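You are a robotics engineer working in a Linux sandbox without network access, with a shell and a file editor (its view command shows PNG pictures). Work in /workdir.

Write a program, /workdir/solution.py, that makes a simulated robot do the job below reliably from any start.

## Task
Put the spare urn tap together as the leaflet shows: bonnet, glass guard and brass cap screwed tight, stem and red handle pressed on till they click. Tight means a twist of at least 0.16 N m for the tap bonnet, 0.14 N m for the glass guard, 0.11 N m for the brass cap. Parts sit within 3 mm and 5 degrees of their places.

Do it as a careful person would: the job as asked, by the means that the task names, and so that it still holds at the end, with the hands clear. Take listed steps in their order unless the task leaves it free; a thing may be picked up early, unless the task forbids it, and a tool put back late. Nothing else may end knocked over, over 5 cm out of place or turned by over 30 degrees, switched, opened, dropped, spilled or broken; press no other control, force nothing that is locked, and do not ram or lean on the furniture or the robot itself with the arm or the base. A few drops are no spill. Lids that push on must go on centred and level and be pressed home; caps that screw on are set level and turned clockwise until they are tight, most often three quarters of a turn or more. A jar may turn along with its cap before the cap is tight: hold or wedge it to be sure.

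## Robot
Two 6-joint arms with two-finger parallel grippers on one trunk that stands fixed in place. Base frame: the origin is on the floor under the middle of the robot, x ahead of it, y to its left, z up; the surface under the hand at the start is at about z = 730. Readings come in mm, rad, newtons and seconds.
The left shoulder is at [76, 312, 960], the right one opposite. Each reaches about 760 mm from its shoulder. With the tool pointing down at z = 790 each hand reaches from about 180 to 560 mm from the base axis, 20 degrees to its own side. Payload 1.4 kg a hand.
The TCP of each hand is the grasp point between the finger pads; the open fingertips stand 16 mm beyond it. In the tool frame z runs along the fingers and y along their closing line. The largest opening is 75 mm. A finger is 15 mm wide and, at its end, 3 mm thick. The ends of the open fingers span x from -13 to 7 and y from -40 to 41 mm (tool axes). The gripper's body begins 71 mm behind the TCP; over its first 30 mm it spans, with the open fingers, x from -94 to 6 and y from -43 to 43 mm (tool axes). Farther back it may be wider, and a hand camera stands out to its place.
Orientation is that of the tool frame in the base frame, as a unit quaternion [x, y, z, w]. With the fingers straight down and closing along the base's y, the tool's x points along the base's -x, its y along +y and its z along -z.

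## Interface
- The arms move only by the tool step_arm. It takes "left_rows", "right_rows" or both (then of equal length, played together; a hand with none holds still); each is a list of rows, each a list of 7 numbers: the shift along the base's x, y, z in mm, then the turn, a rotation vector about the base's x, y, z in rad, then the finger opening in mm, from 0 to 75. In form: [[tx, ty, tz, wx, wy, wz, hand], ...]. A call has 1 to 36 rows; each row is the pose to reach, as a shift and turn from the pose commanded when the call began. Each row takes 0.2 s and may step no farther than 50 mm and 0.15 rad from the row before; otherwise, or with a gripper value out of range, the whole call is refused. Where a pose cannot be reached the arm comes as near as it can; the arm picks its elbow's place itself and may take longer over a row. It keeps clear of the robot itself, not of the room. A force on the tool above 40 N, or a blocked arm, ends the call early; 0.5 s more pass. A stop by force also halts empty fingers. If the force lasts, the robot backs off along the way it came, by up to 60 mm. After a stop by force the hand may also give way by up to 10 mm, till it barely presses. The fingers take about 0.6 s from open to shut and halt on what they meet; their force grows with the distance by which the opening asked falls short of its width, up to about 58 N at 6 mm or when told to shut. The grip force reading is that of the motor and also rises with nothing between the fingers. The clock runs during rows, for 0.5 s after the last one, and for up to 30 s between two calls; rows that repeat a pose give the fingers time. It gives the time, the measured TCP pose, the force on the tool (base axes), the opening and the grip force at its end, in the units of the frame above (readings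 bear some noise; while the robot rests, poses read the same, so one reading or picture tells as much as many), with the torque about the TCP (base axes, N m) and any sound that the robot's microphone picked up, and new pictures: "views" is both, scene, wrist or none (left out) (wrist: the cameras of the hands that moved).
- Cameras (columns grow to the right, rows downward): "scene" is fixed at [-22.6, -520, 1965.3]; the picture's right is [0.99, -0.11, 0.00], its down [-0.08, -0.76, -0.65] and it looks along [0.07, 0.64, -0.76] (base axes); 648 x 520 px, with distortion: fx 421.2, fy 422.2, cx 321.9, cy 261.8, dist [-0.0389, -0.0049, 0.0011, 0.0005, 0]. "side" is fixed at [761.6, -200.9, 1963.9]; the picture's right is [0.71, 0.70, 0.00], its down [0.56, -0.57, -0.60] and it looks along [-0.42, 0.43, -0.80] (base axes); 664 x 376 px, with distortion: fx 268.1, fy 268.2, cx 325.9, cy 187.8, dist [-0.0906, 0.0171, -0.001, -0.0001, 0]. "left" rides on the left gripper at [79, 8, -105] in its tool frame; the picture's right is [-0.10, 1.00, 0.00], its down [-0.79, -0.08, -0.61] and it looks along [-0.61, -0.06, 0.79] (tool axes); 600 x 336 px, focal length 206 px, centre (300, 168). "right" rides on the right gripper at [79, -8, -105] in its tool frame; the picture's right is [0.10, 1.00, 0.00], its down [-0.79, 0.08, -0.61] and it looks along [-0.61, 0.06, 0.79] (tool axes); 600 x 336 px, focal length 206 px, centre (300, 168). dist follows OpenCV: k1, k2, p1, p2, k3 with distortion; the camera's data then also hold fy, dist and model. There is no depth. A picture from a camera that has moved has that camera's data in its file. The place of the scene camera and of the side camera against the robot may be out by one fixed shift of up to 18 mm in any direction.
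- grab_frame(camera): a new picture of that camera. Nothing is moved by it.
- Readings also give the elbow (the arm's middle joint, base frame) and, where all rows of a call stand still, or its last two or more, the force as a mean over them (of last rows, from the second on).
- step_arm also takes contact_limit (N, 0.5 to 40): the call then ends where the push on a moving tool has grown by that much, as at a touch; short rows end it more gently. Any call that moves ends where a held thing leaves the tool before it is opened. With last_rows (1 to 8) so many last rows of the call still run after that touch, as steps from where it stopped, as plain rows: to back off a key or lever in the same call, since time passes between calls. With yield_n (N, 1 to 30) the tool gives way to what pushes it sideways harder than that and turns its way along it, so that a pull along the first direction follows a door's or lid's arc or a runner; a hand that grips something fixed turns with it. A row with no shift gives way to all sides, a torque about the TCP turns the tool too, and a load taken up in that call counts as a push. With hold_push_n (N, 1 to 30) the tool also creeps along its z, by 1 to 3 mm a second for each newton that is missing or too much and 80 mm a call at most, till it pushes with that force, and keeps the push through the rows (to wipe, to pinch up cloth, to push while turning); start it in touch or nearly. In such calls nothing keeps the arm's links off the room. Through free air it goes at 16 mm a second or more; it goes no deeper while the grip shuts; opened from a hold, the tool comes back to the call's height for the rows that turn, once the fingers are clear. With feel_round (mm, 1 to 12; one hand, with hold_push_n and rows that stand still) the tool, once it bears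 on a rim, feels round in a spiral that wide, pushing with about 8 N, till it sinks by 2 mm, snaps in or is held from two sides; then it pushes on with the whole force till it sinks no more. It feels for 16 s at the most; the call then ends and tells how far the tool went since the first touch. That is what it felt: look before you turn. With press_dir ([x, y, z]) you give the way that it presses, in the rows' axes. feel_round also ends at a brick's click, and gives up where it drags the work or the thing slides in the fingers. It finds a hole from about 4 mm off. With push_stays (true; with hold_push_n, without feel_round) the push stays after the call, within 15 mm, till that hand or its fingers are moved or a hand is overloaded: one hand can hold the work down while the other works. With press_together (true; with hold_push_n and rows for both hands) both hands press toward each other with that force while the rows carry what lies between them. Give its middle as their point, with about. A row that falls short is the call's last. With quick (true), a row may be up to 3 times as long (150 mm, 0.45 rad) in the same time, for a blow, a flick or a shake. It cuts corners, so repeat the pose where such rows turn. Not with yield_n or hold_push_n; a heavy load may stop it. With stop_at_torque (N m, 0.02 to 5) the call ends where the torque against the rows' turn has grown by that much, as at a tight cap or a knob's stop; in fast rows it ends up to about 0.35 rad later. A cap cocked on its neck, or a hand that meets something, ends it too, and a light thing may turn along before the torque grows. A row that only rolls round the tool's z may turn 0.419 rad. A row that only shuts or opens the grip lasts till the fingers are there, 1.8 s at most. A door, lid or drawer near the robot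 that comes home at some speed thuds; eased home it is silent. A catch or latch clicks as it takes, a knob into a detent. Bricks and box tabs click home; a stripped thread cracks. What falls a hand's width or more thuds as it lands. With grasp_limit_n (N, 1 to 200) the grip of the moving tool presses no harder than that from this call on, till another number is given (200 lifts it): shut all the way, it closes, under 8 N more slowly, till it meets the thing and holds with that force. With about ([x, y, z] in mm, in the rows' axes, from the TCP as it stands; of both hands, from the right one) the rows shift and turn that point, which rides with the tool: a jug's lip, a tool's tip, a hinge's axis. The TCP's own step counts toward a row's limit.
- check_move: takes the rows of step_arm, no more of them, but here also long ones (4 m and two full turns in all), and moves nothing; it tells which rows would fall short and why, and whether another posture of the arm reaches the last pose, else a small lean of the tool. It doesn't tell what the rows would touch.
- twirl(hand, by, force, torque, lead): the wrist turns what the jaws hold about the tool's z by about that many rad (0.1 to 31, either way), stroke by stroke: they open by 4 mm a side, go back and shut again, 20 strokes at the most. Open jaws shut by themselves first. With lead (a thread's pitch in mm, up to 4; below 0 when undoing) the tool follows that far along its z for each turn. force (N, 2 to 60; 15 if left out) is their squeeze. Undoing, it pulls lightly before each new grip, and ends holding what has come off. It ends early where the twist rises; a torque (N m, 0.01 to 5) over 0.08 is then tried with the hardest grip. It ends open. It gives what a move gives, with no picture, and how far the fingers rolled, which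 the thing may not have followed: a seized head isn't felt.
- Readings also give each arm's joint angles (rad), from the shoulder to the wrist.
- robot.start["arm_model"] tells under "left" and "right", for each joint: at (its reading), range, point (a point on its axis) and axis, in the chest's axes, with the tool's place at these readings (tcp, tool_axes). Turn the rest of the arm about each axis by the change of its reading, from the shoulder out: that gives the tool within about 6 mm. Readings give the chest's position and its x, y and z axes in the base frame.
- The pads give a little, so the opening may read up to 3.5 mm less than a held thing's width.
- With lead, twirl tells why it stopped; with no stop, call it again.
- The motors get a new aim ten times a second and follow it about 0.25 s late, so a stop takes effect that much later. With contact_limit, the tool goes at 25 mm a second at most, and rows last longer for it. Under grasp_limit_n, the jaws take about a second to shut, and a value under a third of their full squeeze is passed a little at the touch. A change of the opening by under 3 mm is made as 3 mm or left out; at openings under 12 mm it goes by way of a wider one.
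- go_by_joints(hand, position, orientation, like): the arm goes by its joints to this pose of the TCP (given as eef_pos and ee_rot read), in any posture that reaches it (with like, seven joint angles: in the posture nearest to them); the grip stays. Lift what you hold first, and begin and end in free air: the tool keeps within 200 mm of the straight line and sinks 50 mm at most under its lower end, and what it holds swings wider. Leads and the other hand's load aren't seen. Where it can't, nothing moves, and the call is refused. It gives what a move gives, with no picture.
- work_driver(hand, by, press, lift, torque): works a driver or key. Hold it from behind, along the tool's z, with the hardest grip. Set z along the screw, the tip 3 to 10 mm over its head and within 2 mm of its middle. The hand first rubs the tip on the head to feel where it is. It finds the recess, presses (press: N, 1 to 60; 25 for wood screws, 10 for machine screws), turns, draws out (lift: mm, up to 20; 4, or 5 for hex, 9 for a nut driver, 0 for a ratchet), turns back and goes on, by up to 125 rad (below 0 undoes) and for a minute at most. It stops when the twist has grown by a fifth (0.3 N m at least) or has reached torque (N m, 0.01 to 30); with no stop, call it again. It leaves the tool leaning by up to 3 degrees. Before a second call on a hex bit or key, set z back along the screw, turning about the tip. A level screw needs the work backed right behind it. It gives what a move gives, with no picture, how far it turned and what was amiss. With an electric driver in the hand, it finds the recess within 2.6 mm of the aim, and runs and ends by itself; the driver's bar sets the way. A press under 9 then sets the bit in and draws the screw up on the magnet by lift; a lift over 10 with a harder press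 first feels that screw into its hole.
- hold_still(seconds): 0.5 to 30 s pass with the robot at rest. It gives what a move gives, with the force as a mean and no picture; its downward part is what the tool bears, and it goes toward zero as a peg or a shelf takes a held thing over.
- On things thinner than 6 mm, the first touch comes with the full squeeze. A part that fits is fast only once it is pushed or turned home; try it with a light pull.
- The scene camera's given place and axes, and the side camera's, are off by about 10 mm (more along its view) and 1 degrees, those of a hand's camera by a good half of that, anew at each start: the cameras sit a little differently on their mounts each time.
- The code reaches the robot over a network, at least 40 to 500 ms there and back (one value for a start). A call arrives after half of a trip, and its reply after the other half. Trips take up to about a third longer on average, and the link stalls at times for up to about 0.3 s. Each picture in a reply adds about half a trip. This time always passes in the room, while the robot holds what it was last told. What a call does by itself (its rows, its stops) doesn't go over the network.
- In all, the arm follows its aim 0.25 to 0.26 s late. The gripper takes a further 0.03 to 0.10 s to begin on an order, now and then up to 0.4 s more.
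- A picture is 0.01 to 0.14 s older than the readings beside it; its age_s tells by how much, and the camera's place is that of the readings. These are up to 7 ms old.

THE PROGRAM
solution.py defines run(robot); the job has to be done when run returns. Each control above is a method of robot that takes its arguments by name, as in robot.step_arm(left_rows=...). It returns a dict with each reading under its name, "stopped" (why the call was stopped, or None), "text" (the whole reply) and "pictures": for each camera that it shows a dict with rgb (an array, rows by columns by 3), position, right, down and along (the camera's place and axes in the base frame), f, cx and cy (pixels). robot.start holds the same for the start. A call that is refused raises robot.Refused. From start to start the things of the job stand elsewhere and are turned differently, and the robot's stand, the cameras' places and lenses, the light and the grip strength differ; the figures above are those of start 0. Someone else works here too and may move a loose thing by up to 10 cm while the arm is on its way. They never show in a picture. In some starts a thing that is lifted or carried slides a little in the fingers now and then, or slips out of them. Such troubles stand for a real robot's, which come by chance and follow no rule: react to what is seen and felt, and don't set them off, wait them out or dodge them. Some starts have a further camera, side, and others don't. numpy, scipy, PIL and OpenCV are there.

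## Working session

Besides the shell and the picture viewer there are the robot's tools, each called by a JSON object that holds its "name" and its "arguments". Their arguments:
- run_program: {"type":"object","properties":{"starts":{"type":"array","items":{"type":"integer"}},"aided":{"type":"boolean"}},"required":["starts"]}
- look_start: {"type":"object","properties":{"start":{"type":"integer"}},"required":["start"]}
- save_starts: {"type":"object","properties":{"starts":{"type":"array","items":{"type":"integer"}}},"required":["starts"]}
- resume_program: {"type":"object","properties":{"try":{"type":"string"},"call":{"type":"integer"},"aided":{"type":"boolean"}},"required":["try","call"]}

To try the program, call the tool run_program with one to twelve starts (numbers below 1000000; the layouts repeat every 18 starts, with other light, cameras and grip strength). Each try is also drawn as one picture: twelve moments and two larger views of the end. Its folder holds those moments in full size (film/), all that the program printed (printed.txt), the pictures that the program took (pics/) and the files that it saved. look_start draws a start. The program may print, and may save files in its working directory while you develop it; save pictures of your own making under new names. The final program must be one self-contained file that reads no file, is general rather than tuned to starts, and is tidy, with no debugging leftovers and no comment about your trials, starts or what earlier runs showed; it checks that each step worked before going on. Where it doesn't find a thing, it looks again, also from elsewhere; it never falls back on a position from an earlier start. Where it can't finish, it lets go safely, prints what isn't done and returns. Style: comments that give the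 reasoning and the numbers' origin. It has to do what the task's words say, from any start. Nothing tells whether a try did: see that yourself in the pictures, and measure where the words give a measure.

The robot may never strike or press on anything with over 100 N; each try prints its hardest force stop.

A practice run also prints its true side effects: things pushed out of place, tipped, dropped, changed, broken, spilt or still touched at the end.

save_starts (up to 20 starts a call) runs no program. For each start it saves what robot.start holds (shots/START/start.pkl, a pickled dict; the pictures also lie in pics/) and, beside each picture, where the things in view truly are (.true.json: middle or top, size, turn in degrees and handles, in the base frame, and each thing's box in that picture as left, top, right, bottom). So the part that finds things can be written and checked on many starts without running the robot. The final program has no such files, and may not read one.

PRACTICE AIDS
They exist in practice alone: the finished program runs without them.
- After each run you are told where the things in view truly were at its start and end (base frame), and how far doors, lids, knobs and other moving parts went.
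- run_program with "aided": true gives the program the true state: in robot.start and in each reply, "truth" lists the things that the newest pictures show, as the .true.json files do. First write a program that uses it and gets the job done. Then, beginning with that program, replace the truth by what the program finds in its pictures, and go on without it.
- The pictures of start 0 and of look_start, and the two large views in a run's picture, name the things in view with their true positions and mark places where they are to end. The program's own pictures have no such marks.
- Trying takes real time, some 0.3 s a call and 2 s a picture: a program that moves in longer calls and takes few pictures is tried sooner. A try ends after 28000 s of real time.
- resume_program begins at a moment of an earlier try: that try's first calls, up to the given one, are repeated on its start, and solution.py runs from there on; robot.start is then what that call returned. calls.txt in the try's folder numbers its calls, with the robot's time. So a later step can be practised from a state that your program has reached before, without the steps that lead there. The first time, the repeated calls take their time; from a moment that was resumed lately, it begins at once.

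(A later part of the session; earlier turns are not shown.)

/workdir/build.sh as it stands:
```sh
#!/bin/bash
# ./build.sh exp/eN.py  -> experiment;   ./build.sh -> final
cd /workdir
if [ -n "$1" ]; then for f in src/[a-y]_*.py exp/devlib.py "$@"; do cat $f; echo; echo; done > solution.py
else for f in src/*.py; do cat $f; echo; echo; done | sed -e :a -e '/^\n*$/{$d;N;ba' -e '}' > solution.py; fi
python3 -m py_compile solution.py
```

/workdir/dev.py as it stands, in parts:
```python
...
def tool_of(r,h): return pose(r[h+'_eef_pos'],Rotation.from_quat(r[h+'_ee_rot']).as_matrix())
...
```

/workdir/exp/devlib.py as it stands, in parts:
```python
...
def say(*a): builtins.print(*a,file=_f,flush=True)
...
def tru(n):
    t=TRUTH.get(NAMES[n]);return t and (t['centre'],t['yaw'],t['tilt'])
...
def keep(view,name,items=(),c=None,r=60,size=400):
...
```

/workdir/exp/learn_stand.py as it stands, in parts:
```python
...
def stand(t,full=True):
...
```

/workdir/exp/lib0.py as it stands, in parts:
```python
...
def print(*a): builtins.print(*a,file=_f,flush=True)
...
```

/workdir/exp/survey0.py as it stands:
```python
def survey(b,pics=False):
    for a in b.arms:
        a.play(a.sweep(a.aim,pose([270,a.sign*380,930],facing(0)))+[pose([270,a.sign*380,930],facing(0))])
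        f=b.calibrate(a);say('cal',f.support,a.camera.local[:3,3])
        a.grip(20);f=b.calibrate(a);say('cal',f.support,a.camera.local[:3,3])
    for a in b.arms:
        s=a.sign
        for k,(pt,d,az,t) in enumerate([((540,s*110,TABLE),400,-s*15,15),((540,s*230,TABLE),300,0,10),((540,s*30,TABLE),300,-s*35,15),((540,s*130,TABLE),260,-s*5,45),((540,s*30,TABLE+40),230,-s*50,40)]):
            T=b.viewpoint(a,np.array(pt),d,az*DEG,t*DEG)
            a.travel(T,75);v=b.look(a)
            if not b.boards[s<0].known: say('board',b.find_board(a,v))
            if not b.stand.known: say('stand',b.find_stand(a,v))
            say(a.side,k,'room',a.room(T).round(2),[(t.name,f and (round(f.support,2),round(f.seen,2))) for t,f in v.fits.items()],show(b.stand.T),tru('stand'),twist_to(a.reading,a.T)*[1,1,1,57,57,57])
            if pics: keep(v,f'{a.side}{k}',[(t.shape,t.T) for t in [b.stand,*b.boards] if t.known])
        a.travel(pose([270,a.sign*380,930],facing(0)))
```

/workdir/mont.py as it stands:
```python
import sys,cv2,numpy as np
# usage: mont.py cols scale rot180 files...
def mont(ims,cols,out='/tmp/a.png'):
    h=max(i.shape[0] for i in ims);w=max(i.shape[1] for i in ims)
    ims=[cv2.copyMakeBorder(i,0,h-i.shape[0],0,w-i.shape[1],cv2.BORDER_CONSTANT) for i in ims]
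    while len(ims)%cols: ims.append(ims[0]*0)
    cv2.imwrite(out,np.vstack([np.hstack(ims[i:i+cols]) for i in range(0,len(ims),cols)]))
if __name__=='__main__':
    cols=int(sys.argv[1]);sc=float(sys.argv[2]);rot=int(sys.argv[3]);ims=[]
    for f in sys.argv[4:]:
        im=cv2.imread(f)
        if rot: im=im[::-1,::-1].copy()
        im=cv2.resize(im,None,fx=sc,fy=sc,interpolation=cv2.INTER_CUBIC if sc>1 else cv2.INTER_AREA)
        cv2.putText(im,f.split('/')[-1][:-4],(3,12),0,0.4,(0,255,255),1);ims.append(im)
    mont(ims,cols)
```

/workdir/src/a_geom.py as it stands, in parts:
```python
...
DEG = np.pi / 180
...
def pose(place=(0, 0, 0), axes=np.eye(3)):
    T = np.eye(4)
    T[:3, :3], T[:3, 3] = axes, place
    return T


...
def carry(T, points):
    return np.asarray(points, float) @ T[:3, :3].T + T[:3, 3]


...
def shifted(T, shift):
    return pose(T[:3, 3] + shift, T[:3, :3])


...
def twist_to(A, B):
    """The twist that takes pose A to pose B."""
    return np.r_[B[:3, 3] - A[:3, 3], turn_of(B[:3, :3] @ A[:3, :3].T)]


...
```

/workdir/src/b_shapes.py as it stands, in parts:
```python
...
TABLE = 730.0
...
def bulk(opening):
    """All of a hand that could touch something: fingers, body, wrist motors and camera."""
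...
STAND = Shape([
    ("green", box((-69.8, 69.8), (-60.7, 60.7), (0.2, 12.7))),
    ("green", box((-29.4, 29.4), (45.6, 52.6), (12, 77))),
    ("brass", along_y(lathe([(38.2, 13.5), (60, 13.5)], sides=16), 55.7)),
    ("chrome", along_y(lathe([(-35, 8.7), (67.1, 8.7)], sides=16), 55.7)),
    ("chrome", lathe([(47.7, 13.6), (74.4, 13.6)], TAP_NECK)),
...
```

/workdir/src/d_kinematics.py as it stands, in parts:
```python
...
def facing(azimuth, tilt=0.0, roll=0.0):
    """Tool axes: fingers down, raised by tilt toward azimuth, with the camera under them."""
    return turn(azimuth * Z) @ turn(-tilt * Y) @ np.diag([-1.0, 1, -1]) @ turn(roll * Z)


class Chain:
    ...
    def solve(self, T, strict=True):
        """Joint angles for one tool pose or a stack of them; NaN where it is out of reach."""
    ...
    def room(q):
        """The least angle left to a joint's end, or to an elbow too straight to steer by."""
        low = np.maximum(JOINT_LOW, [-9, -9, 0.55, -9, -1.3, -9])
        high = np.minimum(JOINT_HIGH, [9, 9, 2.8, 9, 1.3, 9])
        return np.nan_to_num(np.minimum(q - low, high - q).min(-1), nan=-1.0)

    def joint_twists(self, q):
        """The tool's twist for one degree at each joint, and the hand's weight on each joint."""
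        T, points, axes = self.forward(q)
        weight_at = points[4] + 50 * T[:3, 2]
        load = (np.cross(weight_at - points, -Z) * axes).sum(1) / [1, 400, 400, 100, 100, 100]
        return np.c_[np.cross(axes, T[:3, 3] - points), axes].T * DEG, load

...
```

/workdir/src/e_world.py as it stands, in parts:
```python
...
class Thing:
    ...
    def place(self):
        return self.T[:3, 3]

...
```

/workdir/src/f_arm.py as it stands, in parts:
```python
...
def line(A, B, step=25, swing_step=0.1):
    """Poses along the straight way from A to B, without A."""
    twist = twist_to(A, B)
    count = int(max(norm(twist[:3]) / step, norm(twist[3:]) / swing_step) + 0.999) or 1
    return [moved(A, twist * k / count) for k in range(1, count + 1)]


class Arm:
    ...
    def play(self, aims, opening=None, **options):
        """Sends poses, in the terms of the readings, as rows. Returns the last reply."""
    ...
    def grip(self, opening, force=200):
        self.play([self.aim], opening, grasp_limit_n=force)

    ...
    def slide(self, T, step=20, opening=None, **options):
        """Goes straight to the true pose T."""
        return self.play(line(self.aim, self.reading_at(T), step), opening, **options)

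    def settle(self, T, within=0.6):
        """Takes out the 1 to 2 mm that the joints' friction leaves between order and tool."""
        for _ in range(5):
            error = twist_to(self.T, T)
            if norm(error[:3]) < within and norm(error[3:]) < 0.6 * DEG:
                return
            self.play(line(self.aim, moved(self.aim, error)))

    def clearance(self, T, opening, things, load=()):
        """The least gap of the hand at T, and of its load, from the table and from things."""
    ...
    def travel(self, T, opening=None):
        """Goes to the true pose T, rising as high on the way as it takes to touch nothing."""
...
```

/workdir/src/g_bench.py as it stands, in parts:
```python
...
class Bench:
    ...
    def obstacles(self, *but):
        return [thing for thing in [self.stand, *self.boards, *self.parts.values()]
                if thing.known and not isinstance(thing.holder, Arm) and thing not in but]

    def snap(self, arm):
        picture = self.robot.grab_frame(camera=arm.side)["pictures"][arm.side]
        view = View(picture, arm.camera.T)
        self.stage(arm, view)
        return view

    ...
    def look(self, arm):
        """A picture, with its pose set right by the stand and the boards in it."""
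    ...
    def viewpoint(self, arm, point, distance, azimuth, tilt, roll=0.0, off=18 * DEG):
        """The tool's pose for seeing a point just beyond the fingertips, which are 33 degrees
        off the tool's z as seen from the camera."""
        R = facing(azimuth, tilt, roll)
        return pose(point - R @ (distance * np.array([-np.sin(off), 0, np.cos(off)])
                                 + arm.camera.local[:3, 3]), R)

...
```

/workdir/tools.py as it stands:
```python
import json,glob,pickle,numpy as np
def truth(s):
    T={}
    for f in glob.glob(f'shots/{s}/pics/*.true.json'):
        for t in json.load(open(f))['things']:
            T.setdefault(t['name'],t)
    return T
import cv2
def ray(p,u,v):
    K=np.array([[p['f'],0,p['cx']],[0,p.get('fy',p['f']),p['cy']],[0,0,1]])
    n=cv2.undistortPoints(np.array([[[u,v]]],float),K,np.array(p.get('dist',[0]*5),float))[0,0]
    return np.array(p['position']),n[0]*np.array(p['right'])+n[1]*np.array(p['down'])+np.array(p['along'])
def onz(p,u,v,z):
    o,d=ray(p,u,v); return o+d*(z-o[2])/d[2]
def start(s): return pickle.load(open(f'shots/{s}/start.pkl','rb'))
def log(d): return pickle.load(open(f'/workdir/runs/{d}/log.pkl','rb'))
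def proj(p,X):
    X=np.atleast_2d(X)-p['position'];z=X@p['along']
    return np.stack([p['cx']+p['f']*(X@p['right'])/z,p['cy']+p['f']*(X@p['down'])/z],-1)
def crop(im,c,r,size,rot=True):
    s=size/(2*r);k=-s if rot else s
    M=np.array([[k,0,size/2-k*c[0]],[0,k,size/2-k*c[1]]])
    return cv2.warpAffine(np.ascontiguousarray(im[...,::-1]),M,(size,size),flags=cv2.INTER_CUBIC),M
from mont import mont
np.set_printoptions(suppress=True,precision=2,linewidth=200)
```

View /tmp/a.png

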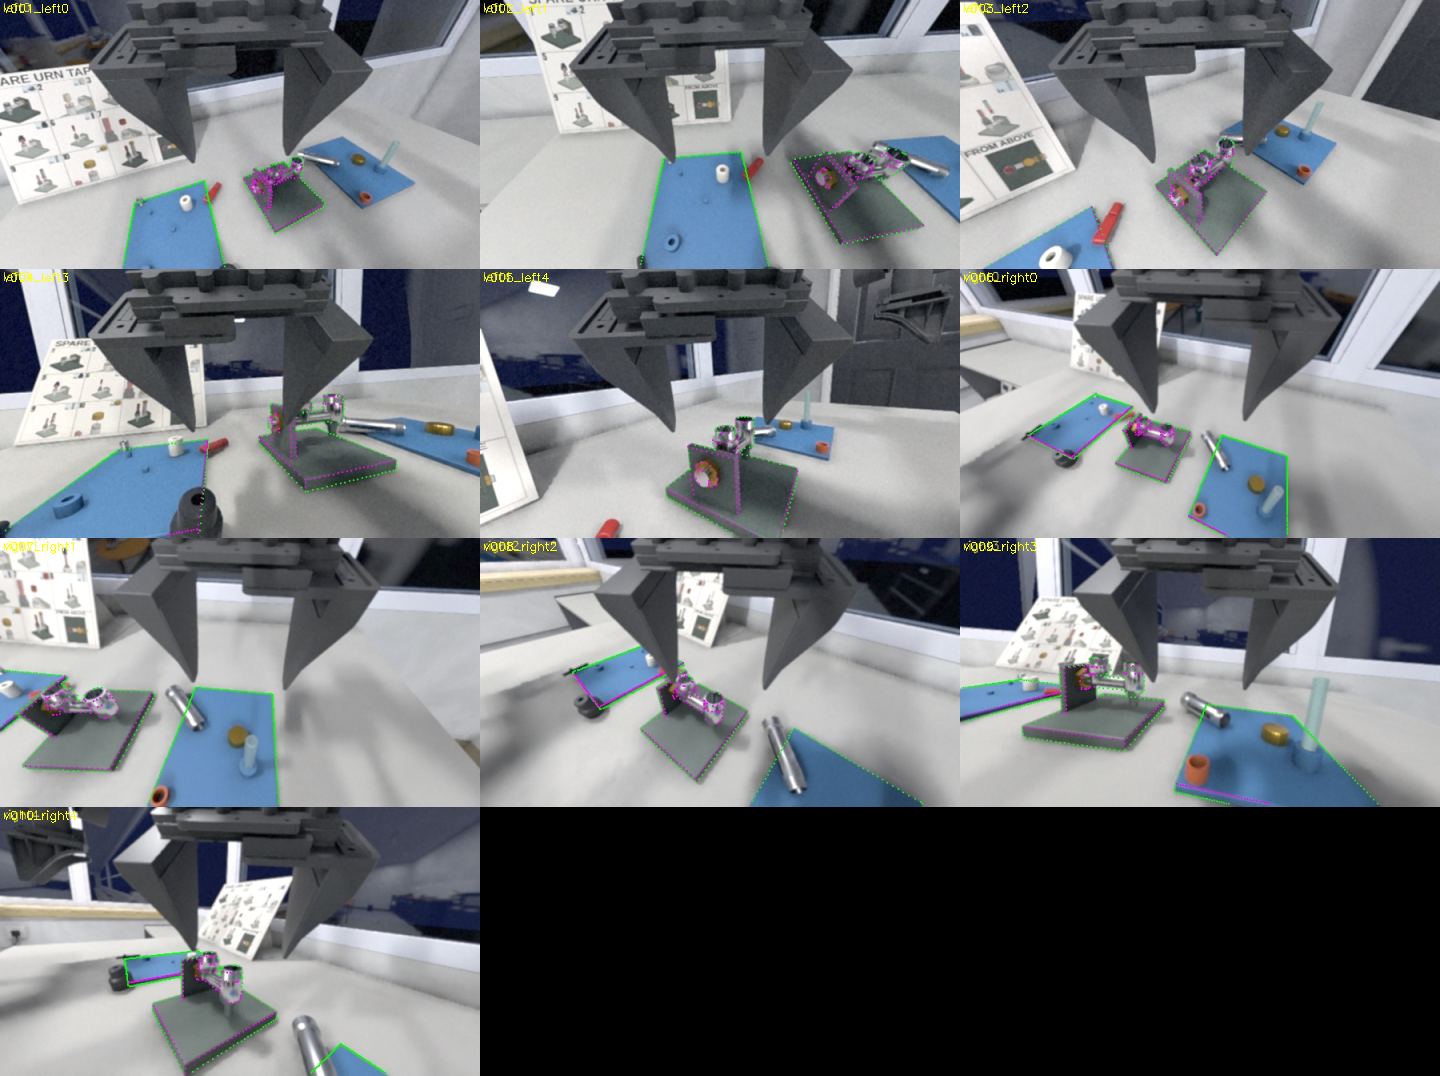

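```bash
cd /workdir; cat > exp/e5.py <<'E'
def main(robot):
    b=Bench(robot);survey(b)
    a,o=b.arms
    for t in (50,65,88):
        T=pose([420,-60 if 0 else 420,900],facing(15*DEG,t*DEG))
        a.travel(T,40);low=carry(T,bulk(40).corners)[:,2].min()
        T=shifted(T,Z*(TABLE+12-low));a.slide(T)
        r=a.slide(shifted(T,-Z*45),step=3,contact_limit=6);say('tilt',t,'lowest model point',carry(a.T,bulk(40).corners)[:,2].min()-TABLE,'camera z',a.camera.place[2]-TABLE,'tcp',a.place[2]-TABLE)
        a.slide(shifted(T,Z*40));say('after',twist_to(a.aim,a.reading))
        a.travel(pose([420,420,900],facing(15*DEG,t*DEG)))
    P=carry(b.stand.T,[0,19.2,74])
    o.travel(b.viewpoint(o,P-Z*30,260,50*DEG,35*DEG));b.look(o)
    T=pose(P,facing(-70*DEG,25*DEG));say('room',a.room(T),a.clearance(T,50,b.obstacles()))
    T=pose(P,facing(0*DEG,25*DEG));say('room',a.room(T),a.clearance(T,50,b.obstacles()))
    T=pose(carry(b.stand.T,[0,19.2,77]),facing(-30*DEG,25*DEG));say('room',a.room(T),a.clearance(T,44,b.obstacles()))
    a.travel(shifted(T,Z*50),44);b.look(a);a.slide(T);a.settle(T);keep(b.look(a),'at',[(STAND,b.stand.T)]);a.grip(0)
    keep(b.snap(o),'grip',[(STAND,b.stand.T),(a.shape,a.T)],P,120)
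    base=a.aim
    for k in range(1,9):
        a.play([shifted(base,Z*3*k)]*3);v=b.snap(o);say(tru('stand'),a.reading[2,3]-base[2,3])
        if a.force[2]<-24: break
    keep(v,'lift',[(STAND,b.stand.T)],P,120)
    a.play([shifted(base,Z*9)]*3);base=a.aim
    for k in range(1,13):
        a.play(line(a.aim,shifted(base,-X*12*k),6));v=b.snap(o);say(tru('stand'),twist_to(a.aim,a.reading))
    keep(v,'drag')
    a.play([shifted(a.reading,0*Z)]);a.grip(60);a.slide(shifted(a.T,Z*80));b.snap(o)
E
./build.sh exp/survey0.py exp/e5.py
```

```text
(no output)
```

{"name": "run_program", "arguments": {"starts": [0], "aided": true}}

```text
start 0: the program ran to its end; ended at 157 s after 103 calls; force stops 0; side effects: tap stand is still touched; picture: runs/006_start0/film.png
truly, at the start (base frame, mm): tap service stand middle [517.0, 15.0, 776.0], turned 4.0 degrees; silicone seat middle [557.0, 214.0, 752.0], turned 139.0 degrees; tap spring middle [608.0, 313.0, 746.0], turned 50.0 degrees; rubber bush middle [430.0, -136.0, 745.0], turned 41.0 degrees; sight glass tube middle [473.0, -240.0, 783.0], turned -90.0 degrees; tap stem middle [427.0, 319.0, 745.0], turned 25.0 degrees; tap bonnet middle [407.0, 168.0, 754.0], turned 125.0 degrees; red tap handle middle [570.0, 156.0, 741.0], turned -134.0 degrees; glass guard middle [557.0, -122.0, 750.0], turned -45.0 degrees; brass cap middle [516.0, -221.0, 746.0], turned 33.0 degrees
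truly, at the end (base frame, mm): tap service stand middle [515.0, 16.0, 776.0], turned 5.0 degrees; silicone seat middle [557.0, 214.0, 752.0], turned 139.0 degrees; tap spring middle [608.0, 313.0, 746.0], turned 50.0 degrees; rubber bush middle [430.0, -136.0, 745.0], turned 41.0 degrees; sight glass tube middle [473.0, -240.0, 783.0], turned -90.0 degrees; tap stem middle [427.0, 319.0, 745.0], turned 25.0 degrees; tap bonnet middle [407.0, 168.0, 754.0], turned 125.0 degrees; red tap handle middle [570.0, 156.0, 741.0], turned -134.0 degrees; glass guard middle [557.0, -122.0, 750.0], turned -45.0 degrees; brass cap middle [516.0, -221.0, 746.0], turned 33.0 degrees; first tap parts board middle [518.0, 250.0, 740.0], turned -90.0 degrees; second tap parts board middle [518.0, -200.0, 744.0], turned -90.0 degrees
    ~~~~~~^^^^^^^^^^^^^^^^^^^^^^^^^^
  File "solution.py", line 797, in play
    reply = self.bench.call("step_arm", **{self.side + "_rows": rows}, **options)
  File "solution.py", line 890, in call
    reply = getattr(self.robot, control)(**arguments)
  File "solution.py", line 1027, in f
    r=getattr(s.robot,name)(**k);s.tr(r);s.n+=1;s.last=r
           ~~~~~~~~~~~~^^
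Refused: row 1 steps farther than a row can; nothing moved
```

```bash
cd /workdir; sed -n '/^right 4/,$p' runs/006_start0/out.txt | cut -c1-230 | head -90; python3 mont.py 2 0.8 0 runs/006_start0/v0*.jpg
```

```text
right 4 room 1.01 [('stand', (np.float64(0.69), np.float64(0.99))), ('board', None), ('board', (np.float64(0.66), np.float64(0.7)))] [520.9  13.5 730.4] z[-0. -0.  1.] yaw4.1 ([517.0, 15.0, 776.0], 4.0, 0) [ 1.22 -5.03 -4.19 -0.89
  #30 t54 step r (14, [-216.8, -307.7, 59.9, -0.3, 0.7, -0.8, 75.0])  p [ 270.4 -380.5  927.7] F [-2.2  1.7 -1.5] T [ 0.02 -0.01  0.01] op 74.9 0.0  ["right joints allow a turn about the tool's z of: [2.443, -1.745]"]
  #31 t57 step l (10, [152.8, 40.7, -37.2, 0.1, -0.9, 0.3, 40.0])  p [423.8 414.9 890.6] F [1.1 0.2 2.3] T [-0.01  0.06  0.05] op 40.0 0.0  ["left joints allow a turn about the tool's z of: [2.094, -2.094]"]
  #32 t60 step l (7, [-0.2, -1.3, -138.8, 0.0, -0.0, 0.0, 40.0])  p [422.6 413.  751.5] F [-2.2 -0.4  2.7] T [ 0.    0.09 -0.03] op 40.0 0.1  ["left joints allow a turn about the tool's z of: [2.094, -2.094]"]
  #33 t62 step l (15, [0.0, -0.4, -44.7, 0.0, -0.0, 0.0, 40.0]) {'contact_limit': 6} p [422.5 412.6 737.5] F [-6.3 -2.3  4.5] T [ 0.12 -0.03  0.11] op 40.0 0.0 stopped in row 7 (left hand): the force on the tool changed by as much
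tilt 50 lowest model point -2.096656649282636 camera z 28.90306686327881 tcp 15.417541594564
  #34 t64 step l (3, [1.2, 0.7, 54.4, -0.0, -0.0, 0.0, 40.0])  p [424.8 413.2 790.9] F [ 0.2 -0.2 -2.6] T [ 0.05 -0.06  0.  ] op 40.0 0.0  ["left joints allow a turn about the tool's z of: [2.094, -2.094]"]
after [ 1.07 -0.08 -0.99  0.   -0.01 -0.  ]
  #35 t66 step l (5, [0.2, 1.0, 99.1, -0.0, 0.0, -0.0, 40.0])  p [424.5 414.2 887.6] F [-0.3  0.7 -2.1] T [ 0.05 -0.01  0.01] op 40.0 0.1  ["left joints allow a turn about the tool's z of: [2.094, -2.094]"]
  #36 t68 step l (5, [1.6, 0.6, -1.1, 0.1, -0.3, 0.0, 40.0])  p [426.2 415.  887.6] F [0.3 1.7 2.2] T [-0.02  0.02 -0.04] op 40.0 0.0  ["left joints allow a turn about the tool's z of: [2.094, -2.094]"]
  #37 t70 step l (6, [-0.1, -1.0, -104.5, 0.0, -0.0, 0.0, 40.0])  p [426.1 413.8 784.5] F [-0.4  0.   2. ] T [-0.04  0.06 -0.05] op 40.0 0.0  ["left joints allow a turn about the tool's z of: [1.745, -1.92]"]
  #38 t73 step l (15, [0.0, -0.4, -44.6, 0.0, -0.0, 0.0, 40.0]) {'contact_limit': 6} p [426.5 413.5 760.7] F [-0.9 -0.6  1.6] T [-0.07  0.29  0.05] op 40.0 0.0 stopped in row 10 (left hand): the force on the tool changed by as muc
tilt 65 lowest model point -12.932689129138794 camera z 19.790910332356248 tcp 39.82436243156599
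  #39 t75 step l (4, [-1.1, 0.7, 64.3, 0.0, 0.0, 0.0, 40.0])  p [426.5 414.9 825. ] F [ 0.3 -0.2 -3.2] T [ 0.04 -0.09  0.01] op 40.0 0.0  ["left joints allow a turn about the tool's z of: [2.094, -2.094]"]
after [ 1.12  0.73 -0.01  0.   -0.01  0.  ]
  #40 t77 step l (4, [0.1, 0.6, 64.9, -0.0, 0.0, -0.0, 40.0])  p [426.5 414.7 887.9] F [-0.3  0.  -2.4] T [ 0.01 -0.04 -0.03] op 40.0 0.0  ["left joints allow a turn about the tool's z of: [2.094, -2.094]"]
  #41 t79 step l (6, [2.8, 1.2, -0.8, 0.1, -0.4, 0.0, 40.0])  p [431.2 417.4 883. ] F [ 1.6 -0.2 -1. ] T [ 0.04  0.09 -0.02] op 40.0 0.1  ['left hand out of reach, approached as far as the arm can: row 5 (row 5: joint 4 at its end
  #42 t80 step l (1, [-2.9, -1.5, 6.1, 0.0, -0.0, -0.0, 40.0])  p [431.4 417.  887.3] F [ 1.5 -0.6 -1.6] T [-0.02  0.02  0.01] op 40.0 0.0  ['left hand out of reach, approached as far as the arm can: row 1 (row 1: joint 4 at its e
  #43 t81 step l (3, [-0.1, -0.6, -59.7, 0.0, -0.0, 0.0, 40.0])  p [430.1 416.7 881.1] F [-1.2 -0.4  2.4] T [-0.09  0.14 -0.01] op 40.0 0.0  ['left hand out of reach, approached as far as the arm can: row 1 (row 1: joint 4 at its 
  #44 t83 step l (15, [-0.0, -0.4, -44.7, 0.0, -0.0, 0.0, 40.0]) {'contact_limit': 6} p [431.4 417.  878.8] F [-0.2  1.3  2. ] T [-0.03  0.12 -0.02] op 40.0 0.2  ['left hand out of reach, approached as far as the arm can: row 3 (r
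tilt 88 lowest model point 67.69018063974795 camera z 99.50984517472818 tcp 159.63496338325047
  #45 t85 step l (5, [0.1, 0.8, 84.3, -0.0, 0.0, -0.0, 40.0])  p [432.3 415.9 967. ] F [ 0.   0.9 -3.1] T [ 0.02 -0.08 -0.05] op 40.0 0.1  ["left joints allow a turn about the tool's z of: [2.094, -1.92]"]
after [ 4.07  0.15 98.03 -0.01  0.04  0.  ]
  #46 t88 step l (8, [0.0, 0.2, 20.1, -0.0, 0.0, -0.0, 40.0])  p [432.7 419.2 986.8] F [-0.3 -0.7  1. ] T [-0.01  0.06  0.  ] op 40.0 0.0  ["left joints allow a turn about the tool's z of: [2.094, -1.92]"]
  #47 t90 step l (5, [-4.4, -3.3, -97.7, 0.0, -0.0, -0.0, 40.0])  p [428.2 415.1 897.8] F [0.2 0.8 2.9] T [-0.03  0.08  0.  ] op 40.0 0.0  ['left hand out of reach, approached as far as the arm can: row 5 (row 5: joint 4 at its en
  #48 t94 step r (15, [186.9, 359.8, -31.7, 0.3, -0.6, 0.8, 75.0])  p [456.3 -23.5 896.6] F [2.3 1.2 0.6] T [-0.06  0.06 -0.02] op 74.9 0.0  ["right joints allow a turn about the tool's z of: [2.269, -1.745]"]
room 0.44369496409481257 8.109539
room 0.5111644197715708 -7.8380947
room 0.5841972517106264 0.6932659
  #50 t99 step l (16, [91.5, -379.9, -33.7, 0.1, 1.1, -0.7, 44.0])  p [520.   34.3 867.9] F [0.1 0.5 1.5] T [0.01 0.09 0.01] op 43.9 0.0  ["left joints allow a turn about the tool's z of: [0.349, -2.094]"]
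  #51 t100 step l (1, [-0.2, 1.8, -12.5, 0.0, -0.0, 0.0, 44.0])  p [520.7  36.3 854.4] F [ 0.8 -0.7  0.8] T [-0.03  0.04  0.05] op 43.9 0.0  ["left joints allow a turn about the tool's z of: [0.349, -2.094]"]
  #53 t103 step l (3, [0.9, -0.0, -49.8, 0.0, -0.0, 0.0, 44.0])  p [520.   37.1 808.9] F [-1.1  2.6  8.5] T [-0.12  0.01 -0.05] op 43.9 0.1  ["left joints allow a turn about the tool's z of: [0.0, -2.094]"]
  #54 t104 step l (1, [0.4, -1.2, -3.3, 0.0, -0.0, -0.0, 44.0])  p [519.3  36.1 808.5] F [ 0.4 -0.1 10.8] T [-0.18  0.06 -0.03] op 43.9 0.1  ["left joints allow a turn about the tool's z of: [0.0, -2.094]"]
  #55 t105 step l (1, [1.2, -0.1, -2.9, 0.0, -0.0, 0.0, 44.0])  p [519.2  35.9 808.3] F [-6.2  2.8  8.9] T [-0.14 -0.02 -0.07] op 43.9 0.1  ["left joints allow a turn about the tool's z of: [0.0, -2.094]"]
  #56 t106 step l (1, [1.3, 0.1, -2.7, 0.0, -0.0, 0.0, 44.0])  p [519.2  35.9 808.3] F [-5.2  3.9  9.6] T [-0.16  0.04 -0.05] op 43.9 0.0  ["left joints allow a turn about the tool's z of: [0.0, -2.094]"]
  #57 t107 step l (1, [1.3, 0.1, -2.7, 0.0, -0.0, 0.0, 44.0])  p [519.2  35.9 808.3] F [-4.8  2.9  8.4] T [-0.19 -0.01 -0.08] op 43.9 0.0  ['left hand out of reach, approached as far as the arm can: row 1 (row 1: the arm would mee
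  #58 t109 step l (1, [1.3, 0.1, -2.7, 0.0, -0.0, 0.0, 44.0])  p [519.2  35.9 808.3] F [-4.7  3.4  8.6] T [-0.21  0.03 -0.07] op 43.9 0.0  ['left hand out of reach, approached as far as the arm can: row 1 (row 1: the arm would mee
  #60 t111 step l (1, [0.0, 0.0, 0.0, 0.0, 0.0, 0.0, 0.0]) {'grasp_limit_n': 200} p [517.8  35.  809.2] F [-7.4  3.8 10.3] T [-0.22 -0.09 -0.03] op 30.4 57.7  ["left joints allow a turn about the tool's z of: [0.0, -2.094]"]
  #62 t113 step l (3, [0.0, 0.0, 3.0, 0.0, 0.0, 0.0, 0.0])  p [518.2  35.5 809.7] F [-7.4  4.2  7.7] T [-0.21 -0.03 -0.08] op 30.4 58.2  ["left joints allow a turn about the tool's z of: [0.0, -2.094]"]
([517.0, 15.0, 776.0], 4.0, 0) 18.40863534969435
  #64 t116 step l (3, [0.0, 0.0, 3.0, 0.0, 0.0, 0.0, 0.0])  p [518.7  35.9 810.3] F [-6.8  4.1  2.7] T [-0.24 -0.09 -0.07] op 30.4 58.3  ["left joints allow a turn about the tool's z of: [0.0, -2.094]"]
([517.0, 15.0, 776.0], 4.0, 0) 19.00863534969426
  #66 t118 step l (3, [0.0, 0.0, 3.0, 0.0, 0.0, 0.0, 0.0])  p [518.6  35.6 811.4] F [1.1 0.  0.2] T [-0.13  0.17 -0.08] op 30.4 57.6  ["left joints allow a turn about the tool's z of: [0.0, -2.094]"]
([517.0, 15.0, 776.0], 4.0, 0) 20.108635349694282
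  #68 t120 step l (3, [0.0, 0.0, 3.0, 0.0, 0.0, 0.0, 0.0])  p [518.7  35.2 812. ] F [-4.5  2.6 -4.1] T [-0.26  0.01 -0.07] op 30.4 58.1  ["left joints allow a turn about the tool's z of: [0.175, -2.094]"]
([517.0, 15.0, 776.0], 4.0, 0) 20.708635349694305
  #70 t123 step l (3, [0.0, 0.0, 3.0, 0.0, 0.0, 0.0, 0.0])  p [518.7  35.  812.5] F [-4.8  2.5 -9.4] T [-0.3   0.01 -0.05] op 30.4 58.3  ["left joints allow a turn about the tool's z of: [0.349, -2.094]"]
([517.0, 15.0, 776.0], 4.0, 0) 21.208635349694305
  #72 t125 step l (3, [0.0, 0.0, 3.0, 0.0, 0.0, 0.0, 0.0])  p [519.   34.8 813. ] F [ -5.2   3.7 -12.7] T [-0.34 -0.05 -0.06] op 30.4 57.5  ["left joints allow a turn about the tool's z of: [0.349, -2.094]"]
([517.0, 15.0, 776.0], 4.0, 0) 21.708635349694305
  #74 t128 step l (3, [0.0, 0.0, 3.0, 0.0, 0.0, 0.0, 0.0])  p [518.1  36.4 813.9] F [ -5.    2.6 -15.4] T [-0.22 -0.01  0.  ] op 30.4 58.0  ["left joints allow a turn about the tool's z of: [0.349, -2.094]"]
([515.0, 16.0, 776.0], 5.0, 0) 22.608635349694282
  #76 t130 step l (3, [0.0, 0.0, 3.0, 0.0, 0.0, 0.0, 0.0])  p [517.7  36.3 814.5] F [  1.3  -0.3 -15.9] T [-0.21  0.01  0.02] op 30.4 58.2  ["left joints allow a turn about the tool's z of: [0.349, -2.094]"]
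([515.0, 16.0, 776.0], 5.0, 0) 23.208635349694305
  #78 t132 step l (3, [0.0, 0.0, -15.0, 0.0, 0.0, 0.0, 0.0])  p [517.1  36.7 811.6] F [ 4.4 -2.2  3.6] T [0.01 0.21 0.02] op 30.4 58.5  ["left joints allow a turn about the tool's z of: [0.0, -2.094]"]
  #79 t134 step l (2, [-12.0, 0.0, 0.0, 0.0, 0.0, 0.0, 0.0])  p [516.1  35.7 811.3] F [ 5.5 -0.6  1.1] T [-0.3   0.24  0.01] op 30.4 58.4  ['left hand out of reach, approached as far as the arm can: row 2 (row 2: the arm would mee
([515.0, 16.0, 776.0], 5.0, 0) [ 2.11  0.77 11.01 -0.02  0.04  0.  ]
  #81 t136 step l (2, [-12.0, 0.0, 0.0, 0.0, 0.0, 0.0, 0.0])  p [516.1  35.6 811.4] F [ 5.9 -1.   0.1] T [-0.34  0.39 -0.06] op 30.2 57.8  ['left hand out of reach, approached as far as the arm can: row 1 (row 1: the arm would mee
([515.0, 16.0, 776.0], 5.0, 0) [14.11  0.67 11.11 -0.02  0.04  0.  ]
  #83 t138 step l (2, [-12.0, 0.0, 0.0, 0.0, 0.0, 0.0, 0.0])  p [516.1  35.6 811.4] F [ 4.8 -0.1 -0.2] T [-0.35  0.41 -0.08] op 30.2 58.3  ['left hand out of reach, approached as far as the arm can: row 1 (row 1: the arm would mee
([515.0, 16.0, 776.0], 5.0, 0) [26.11  0.67 11.11 -0.02  0.04  0.  ]
  #85 t140 step l (2, [-12.0, 0.0, 0.0, 0.0, 0.0, 0.0, 0.0])  p [516.1  35.6 811.4] F [ 4.  -0.8  0.4] T [-0.34  0.37 -0.07] op 30.2 58.2  ['left hand out of reach, approached as far as the arm can: row 1 (row 1: the arm would mee
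([515.0, 16.0, 776.0], 5.0, 0) [38.11  0.67 11.11 -0.02  0.04  0.  ]
  #87 t142 step l (2, [-12.0, 0.0, 0.0, 0.0, 0.0, 0.0, 0.0])  p [516.1  35.6 811.4] F [ 4.1  0.3 -0.6] T [-0.34  0.4  -0.05] op 30.2 57.6  ['left hand out of reach, approached as far as the arm can: row 1 (row 1: the arm would mee
([515.0, 16.0, 776.0], 5.0, 0) [50.11  0.67 11.11 -0.02  0.04  0.  ]
  #89 t144 step l (2, [-12.0, 0.0, 0.0, 0.0, 0.0, 0.0, 0.0])  p [516.1  35.6 811.4] F [ 4.2  0.5 -0.3] T [-0.35  0.38 -0.07] op 30.2 58.5  ['left hand out of reach, approached as far as the arm can: row 1 (row 1: the arm would mee
([515.0, 16.0, 776.0], 5.0, 0) [62.11  0.67 11.11 -0.02  0.04  0.  ]
  #91 t146 step l (2, [-12.0, 0.0, 0.0, 0.0, 0.0, 0.0, 0.0])  p [516.1  35.6 811.4] F [ 3.2  0.2 -0.9] T [-0.32  0.35 -0.05] op 30.2 57.9  ['left hand out of reach, approached as far as the arm can: row 1 (row 1: the arm would mee
([515.0, 16.0, 776.0], 5.0, 0) [74.11  0.67 11.11 -0.02  0.04  0.  ]
  #93 t148 step l (2, [-12.0, 0.0, 0.0, 0.0, 0.0, 0.0, 0.0])  p [516.1  35.6 811.4] F [4.4 0.3 0.1] T [-0.34  0.35 -0.06] op 30.2 58.4  ['left hand out of reach, approached as far as the arm can: row 1 (row 1: the arm would meet t
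([515.0, 16.0, 776.0], 5.0, 0) [86.11  0.67 11.11 -0.02  0.04  0.  ]
  #95 t150 step l (2, [-12.0, 0.0, 0.0, 0.0, 0.0, 0.0, 0.0])  p [516.1  35.6 811.4] F [ 3.3  0.4 -0.1] T [-0.33  0.36 -0.08] op 30.2 57.7  ['left hand out of reach, approached as far as the arm can: row 1 (row 1: the arm would mee
([515.0, 16.0, 776.0], 5.0, 0) [98.11  0.67 11.11 -0.02  0.04  0.  ]
  #97 t152 step l (2, [-12.0, 0.0, 0.0, 0.0, 0.0, 0.0, 0.0])  p [516.1  35.6 811.4] F [ 3.4  0.7 -0.1] T [-0.35  0.31 -0.08] op 30.2 57.5  ['left hand out of reach, approached as far as the arm can: row 1 (row 1: the arm would mee
([515.0, 16.0, 776.0], 5.0, 0) [110.11   0.67  11.11  -0.02   0.04   0.  ]
  #99 t154 step l (2, [-12.0, 0.0, 0.0, 0.0, 0.0, 0.0, 0.0])  p [516.1  35.6 811.4] F [ 3.4  0.7 -0.9] T [-0.32  0.3  -0.06] op 30.2 58.2  ['left hand out of reach, approached as far as the arm can: row 1 (row 1: the arm would mee
([515.0, 16.0, 776.0], 5.0, 0) [122.11   0.67  11.11  -0.02   0.04   0.  ]
  #101 t156 step l (2, [-12.0, 0.0, 0.0, 0.0, 0.0, 0.0, 0.0])  p [516.1  35.6 811.4] F [3.3 1.1 0. ] T [-0.36  0.36 -0.03] op 30.2 57.8  ['left hand out of reach, approached as far as the arm can: row 1 (row 1: the arm would meet 
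([515.0, 16.0, 776.0], 5.0, 0) [134.11   0.67  11.11  -0.02   0.04   0.  ]
Traceback (most recent call last):
  File "solution.py", line 1054, in run
    try: main(Spy(robot))
         ~~~~^^^^^^^^^^^^
  File "solution.py", line 1102, in main
    a.play([shifted(a.reading,0*Z)]);a.grip(60);a.slide(shifted(a.T,Z*80));b.snap(o)
    ~~~~~~^^^^^^^^^^^^^^^^^^^^^^^^^^
  File "solution.py", line 797, in play
    reply = self.bench.call("step_arm", **{self.side + "_rows": rows}, **options)
  File "solution.py", line 890, in call
    reply = getattr(self.robot, control)(**arguments)
```

View /tmp/a.png

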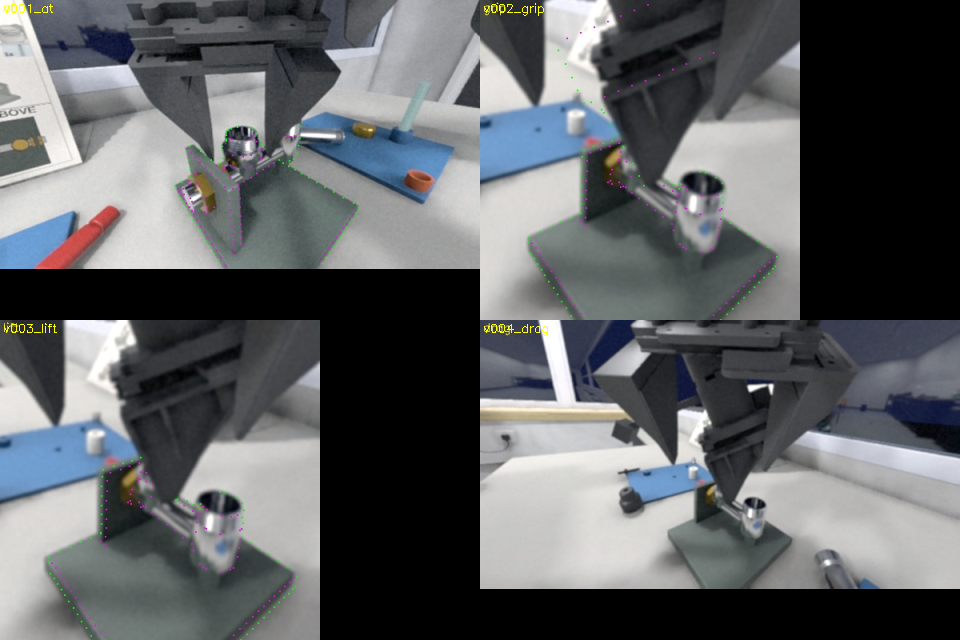

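```bash
cd /workdir
export OMP_NUM_THREADS=1; cat > /tmp/l.py <<'E'
exec(open('/workdir/dev.py').read())
L=log('004_start0');C=Chain(np.array([60,300,960.]));D=[];TT=[]
for e in L:
    if e['tag'] not in('push','table','dn','back'): continue
    r=e['r'];T=tool_of(r,'left');qc=C.solve(pose(e['cp'],e['cR']));j=r['left_joint angles'];q=np.array([-j[0],j[1],j[3],j[4],j[5]-np.pi/2,-j[6]])
    J=C.joint_twists(q)[0]/DEG;tau=J.T@np.r_[np.array(r['left_force'])/1000,r['left_torque']]
    D.append(q-qc);TT.append(tau)
    if len(D)%3==0: print(e['tag'],(q-qc)*1000,tau)
D=np.array(D);TT=np.array(TT)
for k in range(6): p=np.polyfit(D[:,k],TT[:,k],1);print(k,p,np.std(TT[:,k]-np.polyval(p,D[:,k])),np.ptp(TT[:,k]))
Cs=log('006_start0')
print(Cs[78][2]['text']);print(Cs[32][2]['text'])
E
python3 /tmp/l.py
```

```text
dn [ 2.24 -0.99 -7.51 11.29 -2.03  1.62] [-0.06 -0.45 -0.18  0.1  -0.    0.04]
dn [-0.76  0.95 -7.42  9.26 -2.03  1.62] [ 0.34 -0.2  -0.03  0.08  0.14  0.  ]
push [ 1.76  1.97 -9.4   2.16 -4.01  3.94] [0.33 0.12 1.03 0.97 0.09 0.05]
push [ 1.9  -1.8  -0.67  0.91 -3.85  3.47] [-0.    0.42  1.38  1.18 -0.06 -0.  ]
push [ 8.37 -2.56 -7.91 42.48 45.45  2.34] [ 2.94 -1.79  0.98  1.7   0.62 -0.02]
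push [17.15 -6.79 -2.1  74.35 93.91  1.55] [ 5.87 -2.24  1.08  2.08  1.37 -0.  ]
push [ 26.22  -9.25  -3.72 111.74 146.54  -2.93] [ 8.28 -4.29 -0.71  1.28  1.98 -0.02]
push [ 32.58  -7.14  -9.29 151.39 195.33 -10.1 ] [ 9.38 -5.79 -1.81  0.93  2.26 -0.2 ]
table [ 0.92 -1.96 -0.63  6.01  3.2  -4.94] [ 0.07  0.03  0.53  0.45  0.01 -0.02]
table [ 1.92 -0.09 -3.39  2.89  3.2  -2.94] [-0.38 -0.52 -0.09  0.22 -0.19 -0.05]
table [-1.08 -5.18  0.56  4.03  3.2  -2.94] [ 0.06 -0.15  0.01  0.1  -0.02 -0.03]
table [ -1.08 -12.19   0.2   13.39   3.2   -2.94] [ 0.13 -3.2  -1.01  0.76  0.03 -0.03]
table [ -1.08 -25.1  -16.45  56.96   3.2   -2.94] [-0.28 -9.42 -4.25  1.12 -0.17 -0.05]
0 [330.29  -0.07] 0.5257072951611861 10.924057113632848
1 [352.79   0.05] 1.094429112712983 11.745973955146997
2 [185.33   0.64] 1.366574735351801 6.8634285645194115
3 [14.26  0.37] 0.5668711907314437 3.272160251589289
4 [13.31 -0.02] 0.13243162196964228 2.7466918828360596
5 [10.24  0.  ] 0.030233240225031155 0.27858938452512616
time_s: 133.7
left_eef_pos: [516.1, 35.7, 811.3]
left_ee_rot: [0.249, 0.948, -0.073, 0.184]
left_force: [5.5, -0.6, 1.1]
left_torque: [-0.3, 0.24, 0.01]
left_opening: 30.4
left_grasp_force: 58.4
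left_joint angles: [0.51, 0.932, 0.0, 1.148, 0.663, 1.522, 0.005]
left_elbow: [263.1, 187.0, 1117.1]
left hand out of reach, approached as far as the arm can: row 2 (row 2: the arm would meet the other arm; short by 5.0 mm and 0.0 rad)
right_eef_pos: [455.0, -24.5, 895.3]
right_ee_rot: [-0.389, 0.868, 0.127, 0.282]
right_force: [-0.4, 0.0, -0.4]
right_torque: [-0.06, 0.06, -0.01]
right_opening: 74.9
right_grasp_force: 0.1
right_joint angles: [0.574, 0.471, 0.0, 1.66, 0.4, 1.412, -0.22]
right_elbow: [177.0, -223.9, 1195.2]
left joints allow a turn about the tool's z of: [0.0, -2.094]
chest position: [0.0, -0.1, 959.9]
chest axes: [[1.0, 0.0, 0.0], [0.0, 1.0, 0.0], [0.0, 0.0, 1.0]]
time_s: 62.2
left_eef_pos: [422.5, 412.6, 737.5]
left_ee_rot: [-0.117, 0.909, 0.032, 0.4]
left_force: [-6.3, -2.3, 4.5]
left_torque: [0.12, -0.03, 0.11]
left_opening: 40.0
left_grasp_force: 0.0
left_joint angles: [-0.339, 0.606, 0.0, 2.52, -0.805, 1.475, -0.042]
left_elbow: [220.9, 356.2, 1177.0]
right_eef_pos: [270.7, -380.8, 928.0]
right_ee_rot: [0.011, 1.0, -0.009, 0.008]
right_force: [-0.2, 0.5, 0.1]
right_torque: [0.0, 0.04, -0.02]
right_opening: 74.9
right_grasp_force: 0.0
right_joint angles: [-0.304, -0.014, 0.0, 2.046, 1.089, 1.581, -0.281]
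right_elbow: [76.0, -305.0, 1224.0]
left joints allow a turn about the tool's z of: [2.094, -2.094]
chest position: [-0.2, -0.2, 959.9]
chest axes: [[1.0, 0.0, 0.0002], [0.0, 1.0, 0.0001], [-0.0002, -0.0001, 1.0]]
stopped in row 7 (left hand): the force on the tool changed by as much as was asked; the commanded pose now lies on the row's line, as far along as the tool got
```

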